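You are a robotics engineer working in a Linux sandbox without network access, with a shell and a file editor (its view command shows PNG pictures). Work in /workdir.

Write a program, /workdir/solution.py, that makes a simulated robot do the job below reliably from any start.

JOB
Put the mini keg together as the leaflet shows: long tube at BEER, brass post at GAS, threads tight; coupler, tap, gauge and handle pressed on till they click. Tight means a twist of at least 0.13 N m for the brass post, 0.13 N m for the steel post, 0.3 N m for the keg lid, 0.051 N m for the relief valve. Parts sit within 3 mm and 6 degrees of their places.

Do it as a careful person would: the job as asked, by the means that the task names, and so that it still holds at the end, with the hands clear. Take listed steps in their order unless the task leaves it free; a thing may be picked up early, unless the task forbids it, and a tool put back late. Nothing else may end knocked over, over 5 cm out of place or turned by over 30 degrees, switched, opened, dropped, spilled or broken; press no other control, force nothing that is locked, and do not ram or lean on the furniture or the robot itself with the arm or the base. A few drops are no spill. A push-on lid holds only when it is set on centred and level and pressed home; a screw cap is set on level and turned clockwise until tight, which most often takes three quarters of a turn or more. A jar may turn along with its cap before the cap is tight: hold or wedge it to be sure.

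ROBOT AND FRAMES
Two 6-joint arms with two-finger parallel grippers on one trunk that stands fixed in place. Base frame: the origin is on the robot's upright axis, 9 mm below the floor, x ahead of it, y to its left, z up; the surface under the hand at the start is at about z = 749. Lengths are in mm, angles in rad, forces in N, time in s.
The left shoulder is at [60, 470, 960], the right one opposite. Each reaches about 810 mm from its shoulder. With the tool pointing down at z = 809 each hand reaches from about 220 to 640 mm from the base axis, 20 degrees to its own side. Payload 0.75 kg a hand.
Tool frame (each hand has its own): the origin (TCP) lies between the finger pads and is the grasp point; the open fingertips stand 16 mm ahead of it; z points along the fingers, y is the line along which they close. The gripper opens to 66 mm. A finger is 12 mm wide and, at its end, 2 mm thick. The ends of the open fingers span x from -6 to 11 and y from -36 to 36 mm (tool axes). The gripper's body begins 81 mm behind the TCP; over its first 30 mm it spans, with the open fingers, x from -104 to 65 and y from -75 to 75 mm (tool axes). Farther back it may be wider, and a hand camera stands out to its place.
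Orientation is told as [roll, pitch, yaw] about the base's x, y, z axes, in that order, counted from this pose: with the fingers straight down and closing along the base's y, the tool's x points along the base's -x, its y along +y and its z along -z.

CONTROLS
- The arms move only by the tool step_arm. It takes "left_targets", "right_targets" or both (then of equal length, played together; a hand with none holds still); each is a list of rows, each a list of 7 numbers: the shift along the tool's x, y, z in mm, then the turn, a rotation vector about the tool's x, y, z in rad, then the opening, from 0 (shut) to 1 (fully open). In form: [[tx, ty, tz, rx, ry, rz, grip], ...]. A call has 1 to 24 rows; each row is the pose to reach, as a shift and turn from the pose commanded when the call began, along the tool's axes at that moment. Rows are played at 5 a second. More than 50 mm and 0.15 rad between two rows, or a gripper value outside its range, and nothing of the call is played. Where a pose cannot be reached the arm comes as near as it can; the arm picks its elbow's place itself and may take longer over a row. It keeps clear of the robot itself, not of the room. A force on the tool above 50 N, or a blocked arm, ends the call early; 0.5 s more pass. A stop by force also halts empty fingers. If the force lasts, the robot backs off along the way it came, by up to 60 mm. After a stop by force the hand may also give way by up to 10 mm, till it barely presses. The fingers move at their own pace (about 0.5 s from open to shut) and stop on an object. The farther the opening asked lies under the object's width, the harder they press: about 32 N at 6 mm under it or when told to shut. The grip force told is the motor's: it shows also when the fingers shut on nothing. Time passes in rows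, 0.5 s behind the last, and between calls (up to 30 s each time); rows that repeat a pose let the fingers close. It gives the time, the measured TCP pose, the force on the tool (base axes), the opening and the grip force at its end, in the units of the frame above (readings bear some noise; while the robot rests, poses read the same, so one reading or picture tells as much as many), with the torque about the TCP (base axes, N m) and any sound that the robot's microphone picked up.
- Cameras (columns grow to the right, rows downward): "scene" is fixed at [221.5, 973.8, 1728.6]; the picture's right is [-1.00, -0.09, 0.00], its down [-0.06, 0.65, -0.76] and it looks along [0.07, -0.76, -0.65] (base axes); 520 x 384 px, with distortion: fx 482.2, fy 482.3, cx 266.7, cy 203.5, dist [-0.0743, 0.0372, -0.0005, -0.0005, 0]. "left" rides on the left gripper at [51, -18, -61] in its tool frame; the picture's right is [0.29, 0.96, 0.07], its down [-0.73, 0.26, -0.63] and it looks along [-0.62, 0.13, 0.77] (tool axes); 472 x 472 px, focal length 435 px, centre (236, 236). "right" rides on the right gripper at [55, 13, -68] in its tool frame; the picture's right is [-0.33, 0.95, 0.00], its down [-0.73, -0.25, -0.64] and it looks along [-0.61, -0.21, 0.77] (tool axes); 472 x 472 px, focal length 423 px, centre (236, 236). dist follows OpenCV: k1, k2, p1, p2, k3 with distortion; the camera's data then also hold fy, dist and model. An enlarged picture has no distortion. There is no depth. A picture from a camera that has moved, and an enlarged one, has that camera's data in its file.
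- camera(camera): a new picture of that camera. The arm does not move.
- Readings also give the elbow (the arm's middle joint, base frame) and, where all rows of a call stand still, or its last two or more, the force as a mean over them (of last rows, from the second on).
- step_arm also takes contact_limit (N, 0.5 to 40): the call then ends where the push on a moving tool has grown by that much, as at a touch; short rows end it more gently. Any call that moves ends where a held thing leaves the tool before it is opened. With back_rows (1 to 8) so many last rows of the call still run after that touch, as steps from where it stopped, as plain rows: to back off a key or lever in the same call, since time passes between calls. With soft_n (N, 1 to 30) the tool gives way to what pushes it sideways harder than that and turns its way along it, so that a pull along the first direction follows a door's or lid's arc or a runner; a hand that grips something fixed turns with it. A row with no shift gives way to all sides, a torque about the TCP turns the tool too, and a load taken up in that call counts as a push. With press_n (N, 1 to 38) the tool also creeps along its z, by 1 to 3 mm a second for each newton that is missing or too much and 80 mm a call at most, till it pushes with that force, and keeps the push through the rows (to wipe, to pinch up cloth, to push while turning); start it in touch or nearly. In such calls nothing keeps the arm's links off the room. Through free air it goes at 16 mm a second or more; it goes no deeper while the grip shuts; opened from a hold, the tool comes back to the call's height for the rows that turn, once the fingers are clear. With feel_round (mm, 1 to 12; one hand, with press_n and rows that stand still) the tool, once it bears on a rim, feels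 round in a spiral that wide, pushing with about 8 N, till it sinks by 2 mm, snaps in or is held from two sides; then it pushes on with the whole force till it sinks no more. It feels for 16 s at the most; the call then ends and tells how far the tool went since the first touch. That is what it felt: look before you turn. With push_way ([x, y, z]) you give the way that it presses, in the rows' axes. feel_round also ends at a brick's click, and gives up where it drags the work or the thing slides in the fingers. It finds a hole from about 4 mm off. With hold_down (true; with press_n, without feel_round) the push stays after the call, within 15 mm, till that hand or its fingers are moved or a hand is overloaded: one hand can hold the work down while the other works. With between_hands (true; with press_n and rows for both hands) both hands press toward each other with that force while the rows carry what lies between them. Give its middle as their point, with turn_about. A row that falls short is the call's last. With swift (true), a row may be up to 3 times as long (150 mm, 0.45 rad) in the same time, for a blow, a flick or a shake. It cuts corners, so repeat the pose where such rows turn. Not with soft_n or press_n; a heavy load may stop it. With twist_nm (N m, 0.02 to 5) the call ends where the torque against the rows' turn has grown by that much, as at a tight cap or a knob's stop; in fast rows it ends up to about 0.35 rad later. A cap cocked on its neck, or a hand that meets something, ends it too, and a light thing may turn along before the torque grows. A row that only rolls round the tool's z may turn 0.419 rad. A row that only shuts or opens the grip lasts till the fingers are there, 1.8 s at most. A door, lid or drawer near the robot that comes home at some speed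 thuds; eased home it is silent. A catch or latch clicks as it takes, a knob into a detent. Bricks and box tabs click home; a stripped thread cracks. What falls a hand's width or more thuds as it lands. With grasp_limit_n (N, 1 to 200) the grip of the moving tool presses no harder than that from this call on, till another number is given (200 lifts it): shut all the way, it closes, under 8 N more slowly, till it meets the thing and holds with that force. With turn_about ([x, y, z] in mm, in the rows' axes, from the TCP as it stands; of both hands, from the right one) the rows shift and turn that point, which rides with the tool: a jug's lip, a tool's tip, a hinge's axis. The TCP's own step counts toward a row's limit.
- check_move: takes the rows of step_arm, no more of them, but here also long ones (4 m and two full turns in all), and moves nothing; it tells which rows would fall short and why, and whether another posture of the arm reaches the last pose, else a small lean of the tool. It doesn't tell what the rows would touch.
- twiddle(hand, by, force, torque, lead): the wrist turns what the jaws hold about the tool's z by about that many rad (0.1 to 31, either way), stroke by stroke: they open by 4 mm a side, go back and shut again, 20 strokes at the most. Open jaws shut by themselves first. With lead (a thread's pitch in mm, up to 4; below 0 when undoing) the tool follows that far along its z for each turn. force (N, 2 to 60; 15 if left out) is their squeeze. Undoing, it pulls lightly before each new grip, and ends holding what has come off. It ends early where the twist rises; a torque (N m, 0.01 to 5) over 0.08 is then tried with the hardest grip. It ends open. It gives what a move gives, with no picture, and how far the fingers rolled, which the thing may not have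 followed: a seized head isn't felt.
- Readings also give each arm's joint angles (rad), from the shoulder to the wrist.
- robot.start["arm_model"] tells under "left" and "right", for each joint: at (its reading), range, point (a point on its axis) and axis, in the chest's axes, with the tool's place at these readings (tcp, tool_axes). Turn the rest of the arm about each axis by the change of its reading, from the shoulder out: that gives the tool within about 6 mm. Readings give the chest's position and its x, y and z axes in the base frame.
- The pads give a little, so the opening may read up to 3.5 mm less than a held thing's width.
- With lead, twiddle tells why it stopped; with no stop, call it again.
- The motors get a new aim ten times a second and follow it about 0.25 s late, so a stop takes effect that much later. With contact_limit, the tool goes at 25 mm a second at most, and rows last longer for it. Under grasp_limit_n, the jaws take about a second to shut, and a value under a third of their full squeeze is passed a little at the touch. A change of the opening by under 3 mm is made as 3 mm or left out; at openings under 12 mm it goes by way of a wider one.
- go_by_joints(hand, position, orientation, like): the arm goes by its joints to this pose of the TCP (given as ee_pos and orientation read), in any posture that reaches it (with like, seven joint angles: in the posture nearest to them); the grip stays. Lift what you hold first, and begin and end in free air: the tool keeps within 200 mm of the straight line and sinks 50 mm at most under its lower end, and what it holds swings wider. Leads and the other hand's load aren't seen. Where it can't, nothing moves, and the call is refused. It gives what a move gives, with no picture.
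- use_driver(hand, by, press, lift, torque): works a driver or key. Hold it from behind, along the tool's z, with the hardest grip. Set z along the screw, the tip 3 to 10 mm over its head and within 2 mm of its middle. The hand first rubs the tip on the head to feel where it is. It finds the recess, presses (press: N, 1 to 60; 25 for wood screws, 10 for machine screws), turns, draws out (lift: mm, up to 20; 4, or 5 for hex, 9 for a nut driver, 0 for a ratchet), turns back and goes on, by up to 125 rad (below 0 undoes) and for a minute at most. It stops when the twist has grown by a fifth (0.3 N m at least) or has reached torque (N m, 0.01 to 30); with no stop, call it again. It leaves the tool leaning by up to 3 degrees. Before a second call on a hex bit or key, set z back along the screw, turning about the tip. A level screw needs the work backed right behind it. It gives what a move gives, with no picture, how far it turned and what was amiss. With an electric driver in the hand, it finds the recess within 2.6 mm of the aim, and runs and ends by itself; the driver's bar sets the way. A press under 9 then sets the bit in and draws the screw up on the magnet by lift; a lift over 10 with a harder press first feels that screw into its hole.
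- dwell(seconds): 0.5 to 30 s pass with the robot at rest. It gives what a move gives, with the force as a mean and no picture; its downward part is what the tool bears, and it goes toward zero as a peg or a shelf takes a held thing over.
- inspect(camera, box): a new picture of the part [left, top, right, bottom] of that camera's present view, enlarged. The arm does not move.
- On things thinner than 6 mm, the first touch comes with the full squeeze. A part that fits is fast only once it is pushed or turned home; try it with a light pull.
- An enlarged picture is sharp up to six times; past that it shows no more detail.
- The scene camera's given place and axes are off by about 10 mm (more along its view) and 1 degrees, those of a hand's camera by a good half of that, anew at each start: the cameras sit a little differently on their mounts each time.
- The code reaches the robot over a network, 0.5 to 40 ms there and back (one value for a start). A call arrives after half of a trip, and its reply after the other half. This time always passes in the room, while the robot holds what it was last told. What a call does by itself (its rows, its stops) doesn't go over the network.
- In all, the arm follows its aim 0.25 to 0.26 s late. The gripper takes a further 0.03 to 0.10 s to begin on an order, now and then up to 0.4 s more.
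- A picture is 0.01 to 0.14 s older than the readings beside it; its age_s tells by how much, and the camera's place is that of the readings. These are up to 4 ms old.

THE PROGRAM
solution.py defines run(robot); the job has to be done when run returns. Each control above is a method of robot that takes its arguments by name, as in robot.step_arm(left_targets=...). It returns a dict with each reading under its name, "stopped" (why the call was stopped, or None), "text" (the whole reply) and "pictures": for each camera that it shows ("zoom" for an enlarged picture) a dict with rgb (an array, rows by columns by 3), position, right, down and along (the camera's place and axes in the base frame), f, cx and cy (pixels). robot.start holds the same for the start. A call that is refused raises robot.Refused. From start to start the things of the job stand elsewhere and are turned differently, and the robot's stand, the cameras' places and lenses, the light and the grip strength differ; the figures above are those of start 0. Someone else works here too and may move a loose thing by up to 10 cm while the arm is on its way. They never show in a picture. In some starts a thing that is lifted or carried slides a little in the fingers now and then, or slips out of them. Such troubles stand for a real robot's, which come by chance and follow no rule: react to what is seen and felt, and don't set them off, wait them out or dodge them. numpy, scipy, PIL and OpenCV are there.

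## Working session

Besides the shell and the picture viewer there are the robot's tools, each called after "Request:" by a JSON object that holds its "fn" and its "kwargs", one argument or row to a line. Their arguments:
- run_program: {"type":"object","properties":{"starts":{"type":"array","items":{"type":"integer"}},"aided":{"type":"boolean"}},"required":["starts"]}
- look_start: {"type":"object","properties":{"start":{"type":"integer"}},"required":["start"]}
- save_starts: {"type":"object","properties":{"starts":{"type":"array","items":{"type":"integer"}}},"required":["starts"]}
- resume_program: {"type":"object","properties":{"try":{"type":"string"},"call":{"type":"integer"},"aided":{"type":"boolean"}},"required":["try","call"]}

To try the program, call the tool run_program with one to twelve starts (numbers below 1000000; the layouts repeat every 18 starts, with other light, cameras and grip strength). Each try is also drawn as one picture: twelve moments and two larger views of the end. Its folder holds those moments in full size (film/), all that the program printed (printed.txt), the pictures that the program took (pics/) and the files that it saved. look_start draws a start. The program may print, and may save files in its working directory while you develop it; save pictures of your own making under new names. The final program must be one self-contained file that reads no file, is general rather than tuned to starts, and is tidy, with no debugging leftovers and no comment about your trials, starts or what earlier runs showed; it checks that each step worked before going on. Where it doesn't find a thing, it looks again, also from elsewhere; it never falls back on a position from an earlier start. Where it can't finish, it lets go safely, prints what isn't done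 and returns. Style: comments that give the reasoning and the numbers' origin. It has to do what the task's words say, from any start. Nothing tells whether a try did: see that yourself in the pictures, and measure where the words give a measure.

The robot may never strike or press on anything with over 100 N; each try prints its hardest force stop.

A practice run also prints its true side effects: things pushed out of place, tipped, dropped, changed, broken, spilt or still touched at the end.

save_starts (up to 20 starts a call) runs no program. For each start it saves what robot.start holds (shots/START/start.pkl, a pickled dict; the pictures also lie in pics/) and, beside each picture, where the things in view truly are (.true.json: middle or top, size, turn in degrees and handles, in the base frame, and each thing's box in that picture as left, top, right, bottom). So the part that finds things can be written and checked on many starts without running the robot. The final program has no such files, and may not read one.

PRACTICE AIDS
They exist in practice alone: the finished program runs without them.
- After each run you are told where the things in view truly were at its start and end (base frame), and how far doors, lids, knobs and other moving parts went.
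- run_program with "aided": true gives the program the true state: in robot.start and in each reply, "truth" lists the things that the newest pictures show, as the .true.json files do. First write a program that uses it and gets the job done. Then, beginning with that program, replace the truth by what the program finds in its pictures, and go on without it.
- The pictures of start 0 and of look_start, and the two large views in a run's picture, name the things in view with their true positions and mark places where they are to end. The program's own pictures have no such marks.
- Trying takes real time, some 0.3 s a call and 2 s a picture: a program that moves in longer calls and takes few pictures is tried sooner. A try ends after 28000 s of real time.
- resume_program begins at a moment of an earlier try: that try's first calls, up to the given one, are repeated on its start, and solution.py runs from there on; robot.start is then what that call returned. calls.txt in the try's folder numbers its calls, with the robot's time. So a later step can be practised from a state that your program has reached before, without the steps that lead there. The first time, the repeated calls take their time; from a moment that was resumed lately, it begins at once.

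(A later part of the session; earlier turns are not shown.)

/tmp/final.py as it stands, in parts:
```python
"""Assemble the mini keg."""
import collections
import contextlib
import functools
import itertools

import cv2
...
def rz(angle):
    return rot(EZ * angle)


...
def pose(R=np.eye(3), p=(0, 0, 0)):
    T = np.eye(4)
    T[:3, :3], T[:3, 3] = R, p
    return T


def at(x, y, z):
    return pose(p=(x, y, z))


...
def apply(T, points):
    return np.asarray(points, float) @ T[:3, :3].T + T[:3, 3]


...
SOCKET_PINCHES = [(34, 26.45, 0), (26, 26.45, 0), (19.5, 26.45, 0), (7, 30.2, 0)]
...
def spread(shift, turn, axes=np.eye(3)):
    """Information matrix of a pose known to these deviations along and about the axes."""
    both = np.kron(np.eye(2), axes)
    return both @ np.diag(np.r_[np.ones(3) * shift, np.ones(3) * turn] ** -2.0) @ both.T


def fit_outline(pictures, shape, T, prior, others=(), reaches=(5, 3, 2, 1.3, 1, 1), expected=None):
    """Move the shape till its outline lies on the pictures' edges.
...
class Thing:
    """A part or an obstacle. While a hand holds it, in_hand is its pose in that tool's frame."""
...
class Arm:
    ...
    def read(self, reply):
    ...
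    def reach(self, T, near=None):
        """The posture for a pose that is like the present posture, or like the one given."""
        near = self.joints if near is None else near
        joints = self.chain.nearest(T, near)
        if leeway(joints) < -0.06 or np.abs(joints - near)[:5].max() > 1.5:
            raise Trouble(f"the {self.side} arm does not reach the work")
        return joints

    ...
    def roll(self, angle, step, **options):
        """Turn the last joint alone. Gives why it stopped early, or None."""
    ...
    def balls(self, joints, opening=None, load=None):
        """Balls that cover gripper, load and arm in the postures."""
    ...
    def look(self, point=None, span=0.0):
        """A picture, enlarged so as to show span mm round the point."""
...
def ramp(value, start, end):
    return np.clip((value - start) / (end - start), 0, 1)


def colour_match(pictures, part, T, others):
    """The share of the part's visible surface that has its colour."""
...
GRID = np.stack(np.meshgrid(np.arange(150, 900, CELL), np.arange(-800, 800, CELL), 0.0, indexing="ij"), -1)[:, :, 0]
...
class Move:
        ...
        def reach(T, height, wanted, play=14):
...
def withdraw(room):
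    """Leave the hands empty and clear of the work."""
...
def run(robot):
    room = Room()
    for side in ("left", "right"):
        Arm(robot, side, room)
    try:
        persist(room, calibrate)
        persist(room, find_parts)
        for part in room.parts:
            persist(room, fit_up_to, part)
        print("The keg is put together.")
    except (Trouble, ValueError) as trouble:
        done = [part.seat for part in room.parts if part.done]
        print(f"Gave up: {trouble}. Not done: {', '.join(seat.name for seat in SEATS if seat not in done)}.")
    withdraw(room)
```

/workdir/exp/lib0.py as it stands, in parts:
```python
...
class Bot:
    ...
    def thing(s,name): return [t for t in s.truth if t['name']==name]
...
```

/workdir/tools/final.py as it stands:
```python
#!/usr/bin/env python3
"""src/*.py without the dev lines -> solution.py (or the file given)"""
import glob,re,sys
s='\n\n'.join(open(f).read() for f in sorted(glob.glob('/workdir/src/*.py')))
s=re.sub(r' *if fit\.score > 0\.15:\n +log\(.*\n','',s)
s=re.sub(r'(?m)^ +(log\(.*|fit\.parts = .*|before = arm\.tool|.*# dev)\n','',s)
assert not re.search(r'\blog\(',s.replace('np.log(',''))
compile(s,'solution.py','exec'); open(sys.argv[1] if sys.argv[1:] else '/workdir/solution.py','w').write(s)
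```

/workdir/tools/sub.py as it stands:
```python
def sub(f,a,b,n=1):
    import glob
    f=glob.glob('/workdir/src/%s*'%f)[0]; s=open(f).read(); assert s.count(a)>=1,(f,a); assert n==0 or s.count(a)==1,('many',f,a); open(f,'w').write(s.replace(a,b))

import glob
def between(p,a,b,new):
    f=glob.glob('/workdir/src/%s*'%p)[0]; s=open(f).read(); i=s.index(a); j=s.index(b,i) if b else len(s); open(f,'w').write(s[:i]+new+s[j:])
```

```bash
cd /workdir && sed -n 1,60p src/30*; cat src/35* src/50* src/57*
```

```text
# ---------------------------------------------------------------------------
# Pictures, and fitting a shape's outline to their edges.
# ---------------------------------------------------------------------------
UNSEEN = 0.25  # the score of an outline point that cannot be seen
FARTHEST_SLIDE = 45  # in cells; farther off, an outline's perspective no longer holds


class Picture:
    """A hand camera's picture, with the camera's pose as well as it is known."""

    def __init__(self, data, camera):
        self.rgb, self.camera = data["rgb"], camera
        self.f = data["f"]
        self.centre = np.array([data["cx"], data["cy"]]) - 0.5  # counted from the first pixel's middle
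        self.size = np.array(self.rgb.shape[1::-1])
        self.free = np.ones(self.rgb.shape[:2], np.uint8)  # 0 where a finger covers the view
        # Colour differences count double: mirror-like parts differ little from the wood in brightness.
        mix = np.float32([[0.33, 0.33, 0.33], [1, -1, 0], [0.5, 0.5, -1]])
        smooth = cv2.GaussianBlur(cv2.transform(self.rgb.astype(np.float32), mix), (0, 0), 1.0)
        self.slopes = [cv2.Sobel(smooth, cv2.CV_32F, *order, scale=0.125) for order in ((1, 0), (0, 1))]
        self.logs = np.log(cv2.GaussianBlur(self.rgb.astype(np.float32), (0, 0), 1.2) + 8)
        self.cache = {}

    @property
    def eye(self):
        return self.camera[:3, 3]

    def project(self, points):
        local = apply(inv(self.camera), points)
        return local[..., :2] / np.maximum(local[..., 2:], 1.0) * self.f + self.centre

    def ray(self, pixels):
        flat = (np.asarray(pixels, float) - self.centre) / self.f
        return flat @ self.camera[:3, :2].T + self.camera[:3, 2]

    def on_level(self, pixels, z):
        ray = self.ray(pixels)
        return self.eye + ray * ((z - self.eye[2]) / np.minimum(ray[..., 2:], -0.02))

    def mm_per_pixel(self, point):
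        return max((point - self.eye) @ self.camera[:3, 2], 20.0) / self.f

    def cover(self, corners):
        """Mark what lies behind a convex body as unseen."""
        hull = cv2.convexHull(np.clip(self.project(corners), -2e4, 2e4).astype(np.int32))
        cv2.fillConvexPoly(self.free, hull, 0)
        cv2.polylines(self.free, [hull], True, 0, int(4 + self.f / 120))

    def shows(self, pixels, margin=3):
        inside = ((pixels > margin) & (pixels < self.size - 1 - margin)).all(-1)
        index = np.clip(np.round(pixels), 0, self.size - 1).astype(int)
        return inside & (self.free[index[..., 1], index[..., 0]] > 0)

    def outline(self, shape, T, others=(), gap_px=5.0):
        """The visible outline of the shape at T: points, pixels, pixel normals, weights."""
        eye = apply(inv(T), self.eye)
        rows = np.vstack([solid.outline(eye, gap_px * self.mm_per_pixel(T[:3, 3])) for solid in shape])
        rows = rows[self.shows(self.project(apply(T, rows[:, :3])))]
        lifted = rows[:, :3] + 0.12 * rows[:, 6:9]  # off the surface, so that it does not hide its own edge
        rows = rows[unhidden(lifted, eye, shape) & unhidden(apply(T, lifted), self.eye, others)]
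# ---------------------------------------------------------------------------
# An arm's geometry. Lengths and ranges are those of robot.start["arm_model"];
# the ranges are narrowed a little, and the elbow is kept from stretching straight.
# ---------------------------------------------------------------------------
UPPER_ARM, CRANK, FOREARM, HAND = 305.85, 0.19595, 300.0, 199.7
LOWEST = np.array([-3.0, -1.7, 0.45, -3.0, -1.78, -3.0])
HIGHEST = np.array([3.0, 1.19, 2.9, 3.0, 2.15, 3.0])
STRAIGHT_WRIST = 0.3  # with less bend than this, small turns of the tool swing the forearm round
WIDEST = 66.0


def spins(axis, angles):
    """Rotation matrices about one axis, for an array of angles."""
    cross = np.cross(np.eye(3), axis)
    angles = np.asarray(angles)[..., None, None]
    return np.eye(3) + np.sin(angles) * cross + (1 - np.cos(angles)) * (cross @ cross)


class Chain:
    """Joint readings to tool pose and back.

    The errors are what the readings don't know of: six joint offsets, the tilt (2)
    and shift (3) of the shoulder, and the three links' lengths.
    """

    def __init__(self, shoulder, errors=np.zeros(14)):
        self.offsets = errors[:6]
        self.base = pose(rot([errors[6], errors[7], 0]), shoulder + errors[8:11])
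        self.upper, self.fore, self.hand = np.array([UPPER_ARM, FOREARM, HAND]) + errors[11:14]

    def links(self, joints):
        """Elbow, wrist and tool pose, for one posture or an array of them."""
        q = (joints + self.offsets).T
        waist = self.base[:3, :3] @ spins(EZ, q[0])
        elbow = self.base[:3, 3] + (waist @ spins(EY, q[1] + CRANK))[..., 2] * self.upper
        forearm = waist @ spins(EY, q[1] + q[2])
        wrist = elbow + forearm[..., 2] * self.fore
        T = np.zeros(wrist.shape[:-1] + (4, 4)) + np.eye(4)
        T[..., :3, :3] = forearm @ spins(EZ, q[3]) @ spins(EY, q[4]) @ spins(EZ, q[5])
        T[..., :3, 3] = wrist + T[..., :3, 2] * self.hand
        return elbow, wrist, T

    def tool(self, joints):
        return self.links(joints)[2]

    def solutions(self, T):
        """The two elbow-up postures for each tool pose (the wrist can bend either way), in range or not."""
        T = inv(self.base) @ T
        x, y, z = np.moveaxis(T[..., :3, 3] - T[..., :3, 2] * self.hand, -1, 0)
        cosine = (x * x + y * y + z * z - self.upper ** 2 - self.fore ** 2) / (2 * self.upper * self.fore)
        bend = np.arccos(np.clip(cosine, -1, 1))
        lean = np.arctan2(np.hypot(x, y), z) - np.arctan2(self.fore * np.sin(bend), self.upper + self.fore * np.cos(bend))
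        M = spins(EY, -lean - bend) @ spins(EZ, -np.arctan2(y, x)) @ T[..., :3, :3]
        M = np.moveaxis(M, (-2, -1), (0, 1))
        both = [[np.arctan2(y, x), lean - CRANK, bend + CRANK, np.arctan2(s * M[1, 2], s * M[0, 2]),
                 s * np.arctan2(np.hypot(M[0, 2], M[1, 2]), M[2, 2]), np.arctan2(s * M[2, 1], -s * M[2, 0])] for s in (1, -1)]
        return wrap(np.moveaxis(both, (0, 1), (-2, -1)) - self.offsets)

    def postures(self, T):
        """The postures for the tool poses that are in range and keep the wrist bent."""
        joints = self.solutions(T).reshape(-1, 6)
        return joints[(leeway(joints) > 0) & (np.abs(joints[:, 4]) > STRAIGHT_WRIST)]

    def nearest(self, T, near):
        """The posture for T with the wrist bent the same way as in another."""
        return self.solutions(T)[int(near[4] < 0)]

    def line(self, start, T, step=12.0):
        """The postures along the straight way from a posture to the pose T."""
        first = self.tool(start)
        way = difference(T, first)
        count = int(max(norm(way[:3]) / step, norm(way[3:]) / 0.08)) + 1
        path = [start]
        for share in np.arange(1, count + 1) / count:
            path.append(self.nearest(nudged(first, way * share), path[-1]))
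        return np.array(path[1:])


def leeway(joints):
    return np.minimum(joints - LOWEST, HIGHEST - joints).min(-1)


def outreach(joints):
    """The sine of the wrist's lean from right over the shoulder. Near zero, rows lose the waist's angle."""
    return np.sin(joints[..., 1] + (joints[..., 2] + CRANK) / 2)


def fingers(opening):
    """The corners of the two fingers' front 41 mm, from their outlines in the hand cameras."""
    corners = np.array([(-1.8, 0, 16), (8.3, 0, 16), (8.3, 1.6, 16), (-1.8, 1.6, 16),
                        (-15.9, 3.84, -25), (15, 3.84, -25), (16.5, 19.5, -25), (-13.9, 19.5, -25)])
    return [(corners + EY * opening / 2) * [1, side, 1] for side in (1, -1)]


def gripper_balls():
    """Balls (x, y, z, radius in the tool frame) that cover the shut gripper, and how they move as it opens."""
    balls = []
    for side, finger in zip((0.5, -0.5), fingers(0)):
        ends = [np.vstack([end, (end[[0, 2]] + end[[1, 3]]) / 2]) for end in (finger[:4], finger[4:])]
        for share in (0, 0.15, 0.32, 0.5, 0.7, 0.9):
            balls += [(*point, 0, side) for point in ends[0] + share * (ends[1] - ends[0])]
        for x, y, z, radius in (14, 16, -29, 5), (18, 19, -40, 6), (22, 23, -51, 7), (11, 19, -68, 9):  # the finger's wide root
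            balls += [(across, 2 * side * out, z, radius, side) for across in (x, 2 - x) for out in (y, y - 10)]
    balls += [(x, y, -96, 17, 0) for x in (-16, 16) for y in (-61, -31, 0, 31, 61)]  # the fingers' rail
    balls += [(55, y, z, 15, 0) for y in (-12, 12) for z in (-75, -95)]  # the camera
    balls += [(x, 0, -115, 30, 0) for x in (-45, -85)]  # the bracket opposite it
    balls = np.array(balls + [(0, 0, z, 40, 0) for z in (-130, -165, -200)])
    return balls[:, :4], np.outer(balls[:, 4], [0, 1, 0, 0])


GRIPPER, GRIPPER_SPREAD = gripper_balls()
# ---------------------------------------------------------------------------
# Calibration. The readings are off by millimetres and degrees, the fits need a
# few tenths of a millimetre. The errors are steady within a start, so each arm
# learns them by looking at its own fingers and then at the keg from many postures.
# ---------------------------------------------------------------------------
# How far off each unknown may be: the chain's errors, then the camera's mount.
ARM_DOUBT = np.r_[[0.02] * 3, [0.05] * 3, [0.007] * 2, [3.0] * 3, [1.0] * 3, [6.0] * 3, [0.008] * 3]
KEG_DOUBT = np.array([50, 50, 20, 0.3, 0.06])  # x, y, z, heading, scale


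def whitening(fit, shift, turn):
    """Weights for a fit's six residuals, with a floor for what its pictures cannot tell."""
    doubt = np.linalg.inv(fit.information + spread(50, 0.5)) + np.linalg.inv(spread(shift, turn))
    return np.linalg.cholesky(np.linalg.inv(doubt)).T


def aimed(arm, eye, point, roll):
    """The tool pose that puts the camera at eye, looking at the point."""
    return pose(swing(-EZ, unit(point - eye)) @ rz(roll) @ DOWN, eye) @ inv(arm.mount)


def direction(azimuth, elevation):
    return np.array([np.cos(azimuth) * np.cos(elevation), np.sin(azimuth) * np.cos(elevation), np.sin(elevation)])


class Calibration:
    def __init__(self, room):
        self.room = room
        self.mounts = {arm: arm.given_mount for arm in room.arms}
        self.finger_fits = {}
        self.sightings = {arm: [] for arm in room.arms}
        self.values = np.zeros(2 * len(ARM_DOUBT) + len(KEG_DOUBT))
        self.first_guess = None

    def see_fingers(self, arm):
        """Find the camera's place on the gripper. Gives whether that worked."""
        shapes = {}
        for opening in (20, 40):
            arm.grip(opening)
            for span in (55, 200):
                picture = arm.look(apply(arm.tool, (3, 0, 5)), span)
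                picture.camera, picture.free[:] = self.mounts[arm], 1
                shapes[picture] = [Block(corners, stub=True) for corners in fingers(arm.width)]
        mount = self.mounts[arm]
        prior = lever(mount[:3, 3]).T @ spread(4, 0.007) @ lever(mount[:3, 3])
        for depth in (0, 8, -8, 16, -16, 24, -24):  # the given place is least sure along the camera's view
            fit = locate(list(shapes)[::-1], shapes.get, at(*depth * mount[:3, 2]), 14, prior)
            if fit.score > 0.72:
                self.finger_fits[arm], arm.mount = fit, inv(fit.T) @ mount
                return True
        return False

    def views(self, arm, keg, count):
        """Postures that see the keg and differ as much as can be, in a short order."""
        draws = np.random.default_rng(1).uniform([230, 0, 0.45, 0], [420, 2 * np.pi, 1.5, 2 * np.pi], (1500, 4))
        found = arm.chain.postures(np.array([aimed(arm, keg.place + far * direction(azimuth, elevation), keg.place - 40 * EZ, roll)
                                             for far, azimuth, elevation, roll in draws]))
        found = found[(leeway(found) > 0.12) & (np.abs(found[:, 4]) > 0.5)][:400]
        found = found[arm.clearance(found) > 40]
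        weighted = found * [3, 3, 3, 1, 1.5, 0.6]  # by how far each joint ranges in the work
        chosen = [np.argmin(norm(found - arm.joints))]
        while len(chosen) < count:
            chosen.append(np.argmax(cdist(weighted, weighted[chosen]).min(1)))
        for i in range(1, count):
            chosen[i:] = sorted(chosen[i:], key=lambda k, last=found[chosen[i - 1]]: norm(found[k] - last))
        return found[chosen]

    def see_keg(self, arm, keg):
        """Add one sighting from where the arm stands. The first is searched for all over the picture."""
        sightings = self.sightings[arm]
        if sightings:
            doubt = 40 / len(sightings) + 5
            picture = arm.look(keg.place - 40 * EZ, 240 * self.room.scale + doubt)
            fit = locate([picture], keg.shape, keg.T, 2 * doubt, spread(doubt, doubt / 400))
        else:
            picture = arm.look()
            fit = spot_keg(self.room, picture)
        log("keg", arm.side, fit.score, fit.count, difference(fit.T, keg.T))
        if fit.score > 0.5 and fit.count > 120:
            seen = pose(fit.T[:3, :3], (fit.T[:3, 3] - picture.eye) / self.room.scale)
            sightings.append((arm.joints, pose(picture.camera[:3, :3]), seen, whitening(fit, 0.2, 0.001)))
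            if self.first_guess is None:
                self.first_guess = np.r_[fit.T[:2, 3], keg.place[2], heading(fit.T[:3, 0]), self.room.scale]
            self.solve(keg)

    def unpack(self, values):
        *place, yaw, scale = self.first_guess + values[-len(KEG_DOUBT):] * KEG_DOUBT
        arms = {}
        for arm, errors in zip(self.room.arms, values[:-len(KEG_DOUBT)].reshape(2, -1) * ARM_DOUBT):
            arms[arm] = Chain(arm.shoulder, errors[:14]), nudged(self.mounts[arm], errors[14:])
        return arms, pose(rz(yaw), place), scale

    def residuals(self, values):
        arms, keg, scale = self.unpack(values)
        rows = [values]
        for arm, (chain, mount) in arms.items():
            fit = self.finger_fits[arm]
            rows.append(whitening(fit, 0.2, 0.002) @ difference(self.mounts[arm] @ inv(mount), fit.T))
            if self.sightings[arm]:
                joints, cameras, seen, weights = map(np.array, zip(*self.sightings[arm]))
                expected = cameras @ np.linalg.inv(chain.tool(joints) @ mount) @ keg
                expected[:, :3, 3] /= scale  # a larger keg looks like a nearer one
                rows.append(np.einsum("nij,nj->ni", weights, difference(expected, seen)).ravel())
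        return np.concatenate(rows)

    def solve(self, keg):
        room = self.room
        self.values = least_squares(self.residuals, self.values, loss="soft_l1", f_scale=2, ftol=1e-4).x
        arms, keg.T, room.scale = self.unpack(self.values)
        keg.shape = sized("keg", room.scale)
        room.table = keg.place[2] - KEG_HEIGHT * room.scale
        for arm, (chain, mount) in arms.items():
            arm.chain, arm.mount = chain, mount
# ---------------------------------------------------------------------------
# The survey: a map of the table from a dozen views, on which all that is not
# bare wood stands out.
# ---------------------------------------------------------------------------
CELL = 4.0
GRID = np.stack(np.meshgrid(np.arange(150, 900, CELL), np.arange(-800, 800, CELL), 0.0, indexing="ij"), -1)[:, :, 0]


def on_grid(image, points):
    index = np.clip(np.round((points[..., :2] - GRID[0, 0, :2]) / CELL), 0, np.array(GRID.shape[:2]) - 1).astype(int)
    return image[index[..., 0], index[..., 1]]


def distance_to(mask):
    return CELL * ndimage.distance_transform_edt(~mask)


def bare_wood(picture, wood):
    """The pixels that show the table: the largest smooth patch of its hue, and patches of just that colour."""
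    logs = picture.logs
    slope = np.sqrt((picture.slopes[0] ** 2 + picture.slopes[1] ** 2).sum(2))
    smooth = (slope < 2.2 + 2 * np.median(slope)) & (norm(hue(logs) - wood) < 0.03 + 0.5 * norm(wood)) & (picture.free > 0)
    labels, count = ndimage.label(ndimage.binary_opening(smooth, iterations=2))
    areas = np.bincount(labels.ravel())
    patches = sorted((k for k in range(1, count + 1) if areas[k] > 600), key=lambda k: -areas[k])
    colours = [np.median(logs[labels == k], 0) for k in patches]
    return np.isin(labels, [k for k, colour in zip(patches, colours) if np.abs(colour - colours[0]).max() < 0.12 or areas[k] > 3e4])


class Backdrop:
    """What ends the bare table on the far side, the leaflet or the wall, as an obstacle 300 mm high.

    The leaflet leans back by 30 degrees; 24 are granted, counted from the nearest foot within 60 mm.
    """

    extent = np.inf

    def __init__(self, behind):
        x = GRID[..., :1]
        foot = ndimage.minimum_filter1d(np.where(behind, x[..., 0], x.max()).min(0), int(120 / CELL))
        z = np.arange(0, 400, 2 * CELL)
        solid = behind[..., None] & (x > foot[:, None] + 0.45 * z) & (z < 300)
        self.field = ndimage.distance_transform_edt(~solid[::2, ::2]).astype(np.float32) * 2 * CELL - CELL

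    def distance(self, points):
        index = np.clip(np.round((points - GRID[0, 0]) / (2 * CELL)), 0, np.array(self.field.shape) - 1).astype(int)
        return self.field[index[..., 0], index[..., 1], index[..., 2]]


class TableMap:
    def __init__(self, room, pictures):
        self.room, self.pictures = room, pictures
        middle = GRID[(np.abs(GRID[..., 0] - 400) < 150) & (np.abs(GRID[..., 1]) < 450)]  # table, however the robot stands
        hues = {}
        for picture in pictures:
            picture.cover(apply(room.keg.T, room.keg.shape[0].surface(8.0)[0]))  # its wall mirrors the wood
            pixels = picture.project(middle + EZ * room.table)
            hues.setdefault(picture.f, []).append(hue(sample(picture.logs, pixels[picture.shows(pixels)])))
        self.woods = [bare_wood(picture, np.median(np.vstack(hues[picture.f]), 0)) for picture in pictures]
        bare = (self.level(4)[0] > 0) & (GRID[..., 0] > STAND + 8)
        self.by_keg = norm((GRID - room.keg.place)[..., :2]) < KEG_RADIUS * room.scale + 10
        covered = ~bare & ~self.by_keg
        side = int(110 / CELL)  # nothing of the job but the keg is that broad
        broad = ndimage.maximum_filter(ndimage.minimum_filter(covered, side, mode="nearest"), side, mode="nearest")
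        broad = ndimage.binary_dilation(broad, iterations=8, mask=covered)
        self.behind = np.maximum.accumulate(broad & (GRID[..., 0] > 450), axis=0)
        labels, top = ndimage.label(ndimage.binary_opening(bare, iterations=3))[0], np.zeros(bare.shape, np.uint8)
        if not labels.any():
            raise Trouble("the table is not seen")
        largest = labels == 1 + np.bincount(labels.ravel())[1:].argmax()
        cv2.fillConvexPoly(top, cv2.convexHull(np.argwhere(largest)[:, ::-1].astype(np.int32)), 1)
        self.top = (top > 0) & ~self.behind

    def level(self, height, backing=None):
        """At that height: how many views see through to bare wood, and how many there are against the backing."""
        bare, looks = 0, 0
        for picture, wood in zip(self.pictures, self.woods):
            pixels = picture.project(GRID + EZ * (self.room.table + height))
            shown = picture.shows(pixels)
            if backing is not None:
                shown &= on_grid(backing, picture.on_level(pixels, self.room.table))
            bare, looks = bare + (shown & sample(wood, pixels)), looks + shown
        return bare, looks

    def lacks(self, part):
        """Whether most views see bare wood where the part should be. Of a tube, only the flange stands out."""
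        point = apply(part.T, EZ * part.length) if "tube" in part.name else part.centre
        bare, looks = (on_grid(counts, point) for counts in self.level(point[2] - self.room.table))
        return bare > 0.6 * looks and part.name != "seal"

    def find_holder(self, holder):
        """Fit the rack or the board where the map has a patch of its size. Gives whether it is there."""
        room, found = self.room, []
        half = holder.shape[0].corners[0, :2]
        window = np.moveaxis(np.mgrid[-36:37, -36:37], 0, -1) * CELL
        bare, looks = self.level(holder.shape[0].corners[0, 2])
        covered = np.float32(ramp(bare / np.maximum(looks, 1), 0.8, 0.2) * (self.top & ~self.by_keg))
        for yaw in np.arange(0, np.pi, 0.06):
            outside = (np.abs(window @ rz(yaw)[:2, :2]) - half).max(-1)
            inner, outer = outside < 0, (outside > 6) & (outside < 16)
            match = cv2.filter2D(covered, -1, inner / inner.sum() - 0.5 * outer / outer.sum())
            peaks = (match == ndimage.maximum_filter(match, 31)) & (match > 0.5)
            found += [(value, yaw, point + EZ * room.table) for value, point in zip(match[peaks], GRID[peaks])]
        fits = [Fit(holder.T)]
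        while found and len(fits) < 8:
            _, yaw, point = max(found, key=lambda peak: peak[0])
            found = [peak for peak in found if norm(peak[2] - point) > 40]
            near = sorted(self.pictures, key=lambda picture: norm(picture.project(point) - picture.centre))[:4]
            fit = locate(near, holder.shape[:1], pose(rz(yaw), point), 15, spread([10, 10, 0.3], [0.002, 0.002, 0.1]))
            fits += [fit_outline(near, holder.shape, fit.T @ pose(rz(turn)), spread([2, 2, 0.3], [0.002, 0.002, 0.02]), (), (2, 1.3, 1))
                     for turn in (0, np.pi)]
        best = max(fits, key=lambda fit: fit.score)
        log("holder", holder.name, np.array([fit.score for fit in fits]), best.T[:3, 3], heading(best.T[:3, 0]))
        holder.T = best.T
        return best.score > 0.5

    def spots(self):
        """Points on the table near all that the known things don't account for, the likeliest parts first."""
        room, inside = self.room, distance_to(~self.top)
        for picture, holder in itertools.product(self.pictures, room.holders):
            picture.cover(apply(holder.T, holder.shape[0].corners))
        weight = np.zeros(inside.shape)
        # The heights of a lying tube, of the other lying parts and of the flange of a standing short tube.
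        for height, views in ((4, 1), (14, 1), (44, 2)):
            bare, looks = self.level(height * room.scale, inside > 8)
            weight += (bare == 0) * np.clip(looks - views + 1, 0, 2) + 0.3 * (bare == 1) * (looks > 2)  # one view may err
        weight *= np.clip((inside - 10) / 40, 0, 1) * ~self.by_keg * (GRID[..., 0] < 840)  # no hand reaches farther
        for thing in room.things:
            if isinstance(thing, Part) and thing not in room.fitted:
                weight[cdist(GRID[..., :2].reshape(-1, 2), apply(thing.T, thing.balls[::4, :3])[:, :2]).min(1).reshape(weight.shape) < 16] = 0
        spots = []
        while len(spots) < 40:
            near = ndimage.gaussian_filter(weight, 12 / CELL)
            if near.max() < 0.04:
                break
            spots.append(GRID[np.unravel_index(near.argmax(), near.shape)] + EZ * room.table)
            weight[norm((GRID - spots[-1])[..., :2]) < 42] = 0
        return spots
```

```bash
cd /workdir && python3 - <<'EOF'
exec(open('tools/sub.py').read())
sub('00','"""Assemble the mini keg."""','''"""Assemble the mini keg.

The arms first calibrate themselves on pictures of the keg, then map the table and find the parts by their outlines
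and colours, and slide the keg within reach. Each part is then set on its seat in the leaflet's order under both hand
cameras, screwed or pressed home, and measured. A step that fails is tried again after a fresh look.
"""''')
sub('80','''seat not in done)}.")
    withdraw(room)''','''seat not in done)}.")
    finally:
        withdraw(room)''')
EOF
python3 tools/final.py; awk 'length>132 {print NR": "$0}' solution.py; python3 - <<'EOF'
import ast,collections,re
s=open('/workdir/solution.py').read(); t=ast.parse(s)
loads=collections.Counter(n.id for n in ast.walk(t) if isinstance(n,ast.Name) and isinstance(n.ctx,ast.Load))+collections.Counter(n.attr for n in ast.walk(t) if isinstance(n,ast.Attribute) and isinstance(n.ctx,ast.Load))
for n in ast.walk(t):
    if isinstance(n,(ast.FunctionDef,ast.ClassDef)) and not loads[n.name] and not n.name.startswith('__'): print('unused',n.name)
    if isinstance(n,ast.Attribute) and isinstance(n.ctx,ast.Store) and not loads[n.attr]: print('attr',n.attr)
    if isinstance(n,ast.FunctionDef):
        st={m.id for m in ast.walk(n) if isinstance(m,ast.Name) and isinstance(m.ctx,ast.Store)}|{a.arg for a in n.args.args}
        ld={m.id for m in ast.walk(n) if isinstance(m,ast.Name) and isinstance(m.ctx,ast.Load)}
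        if st-ld-{'_','self'}: print(n.name,st-ld-{'_','self'})
for n in t.body:
    if isinstance(n,ast.Assign):
        for m in ast.walk(n.targets[0]):
            if isinstance(m,ast.Name) and not loads[m.id]: print('const',m.id)
EOF
```

```text
381:     "seal": [(6.9, 4.5, 0), (7.6, 4.5, 2)], "lid": [(9, 55.6, 0)], "valve": [(11, 18.05, 0)], "coupler": SOCKET_PINCHES, "tap": SOCKET_PINCHES,
800:         self.unknown = [Thing("parts", [box(700, 1500, 190)], at(540, 0, 760)), Thing("far", [box(300, 1500, 290)], at(760, 0, 760))]
1140:             vias[:, 1] -= chance.uniform(0.5, 1) * min(0.07 + 0.03 * attempt, 0.8) / (1 + 3 * (attempt % 3 == 0))  # this lifts the hand
1396:             fit.score *= (0.3 + 0.7 * colour_match(pictures, part, fit.T, others)) * ramp(fit.count, 15, 68)  # little in view tells little
1536:             fits += [fit_outline(near, holder.shape, fit.T @ pose(rz(turn)), spread([2, 2, 0.3], [0.002, 0.002, 0.02]), (), (2, 1.3, 1))
1555:                 weight[cdist(GRID[..., :2].reshape(-1, 2), apply(thing.T, thing.balls[::4, :3])[:, :2]).min(1).reshape(weight.shape) < 16] = 0
1824:             for x, y, elevation in ((450, 0, 1.0), (380, -150, 1.2), (380, 150, 1.2), (550, 0, 1.3), (450, 330, 1.1), (450, -330, 1.1)):
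2571:             points = apply(thing.T, thing.balls[:, :3] if corners is None else np.vstack(np.linspace(corners, np.roll(corners, 1, 0), 12)))
unused run
```

```bash
cd /workdir && python3 - <<'EOF'
exec(open('tools/sub.py').read())
sub('25','''"valve": [(11, 18.05, 0)], "coupler": SOCKET_PINCHES''','''"valve": [(11, 18.05, 0)],
    "coupler": SOCKET_PINCHES''')
sub('40','''at(540, 0, 760)), Thing("far"''','''at(540, 0, 760)),
                        Thing("far"''')
sub('45','''            vias[:, 1] -= chance.uniform(0.5, 1) * min(0.07 + 0.03 * attempt, 0.8) / (1 + 3 * (attempt % 3 == 0))  # this lifts the hand
''','''            # Leaning the upper arm back lifts the hand.
            vias[:, 1] -= chance.uniform(0.5, 1) * min(0.07 + 0.03 * attempt, 0.8) / (1 + 3 * (attempt % 3 == 0))
''')
sub('55','''            fit.score *= (0.3 + 0.7 * colour_match(pictures, part, fit.T, others)) * ramp(fit.count, 15, 68)  # little in view tells little
''','''            fit.score *= 0.3 + 0.7 * colour_match(pictures, part, fit.T, others)
            fit.score *= ramp(fit.count, 15, 68)  # little in view tells little
''')
sub('57','''            fits += [fit_outline(near, holder.shape, fit.T @ pose(rz(turn)), spread([2, 2, 0.3], [0.002, 0.002, 0.02]), (), (2, 1.3, 1))
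                     for turn in (0, np.pi)]
''','''            prior = spread([2, 2, 0.3], [0.002, 0.002, 0.02])
            fits += [fit_outline(near, holder.shape, fit.T @ pose(rz(turn)), prior, (), (2, 1.3, 1)) for turn in (0, np.pi)]
''')
sub('57','''                weight[cdist(GRID[..., :2].reshape(-1, 2), apply(thing.T, thing.balls[::4, :3])[:, :2]).min(1).reshape(weight.shape) < 16] = 0
''','''                apart = cdist(GRID[..., :2].reshape(-1, 2), apply(thing.T, thing.balls[::4, :3])[:, :2])
                weight[apart.min(1).reshape(weight.shape) < 16] = 0
''')
sub('62','''            for x, y, elevation in ((450, 0, 1.0), (380, -150, 1.2), (380, 150, 1.2), (550, 0, 1.3), (450, 330, 1.1), (450, -330, 1.1)):
''','''            for x, y, elevation in ((450, 0, 1.0), (380, -150, 1.2), (380, 150, 1.2),
                                    (550, 0, 1.3), (450, 330, 1.1), (450, -330, 1.1)):  # together these views cover the table
''')
sub('75','''            points = apply(thing.T, thing.balls[:, :3] if corners is None else np.vstack(np.linspace(corners, np.roll(corners, 1, 0), 12)))
''','''            outline = thing.balls[:, :3] if corners is None else np.vstack(np.linspace(corners, np.roll(corners, 1, 0), 12))
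            points = apply(thing.T, outline)
''')
EOF
python3 tools/final.py; cp solution.py old/final_v2.py; grep -n -i -e 'open(' -e truth -e 'print(' -e pickle solution.py
```

```text
2729:        print("The keg is put together.")
2732:        print(f"Gave up: {trouble}. Not done: {', '.join(seat.name for seat in SEATS if seat not in done)}.")
```

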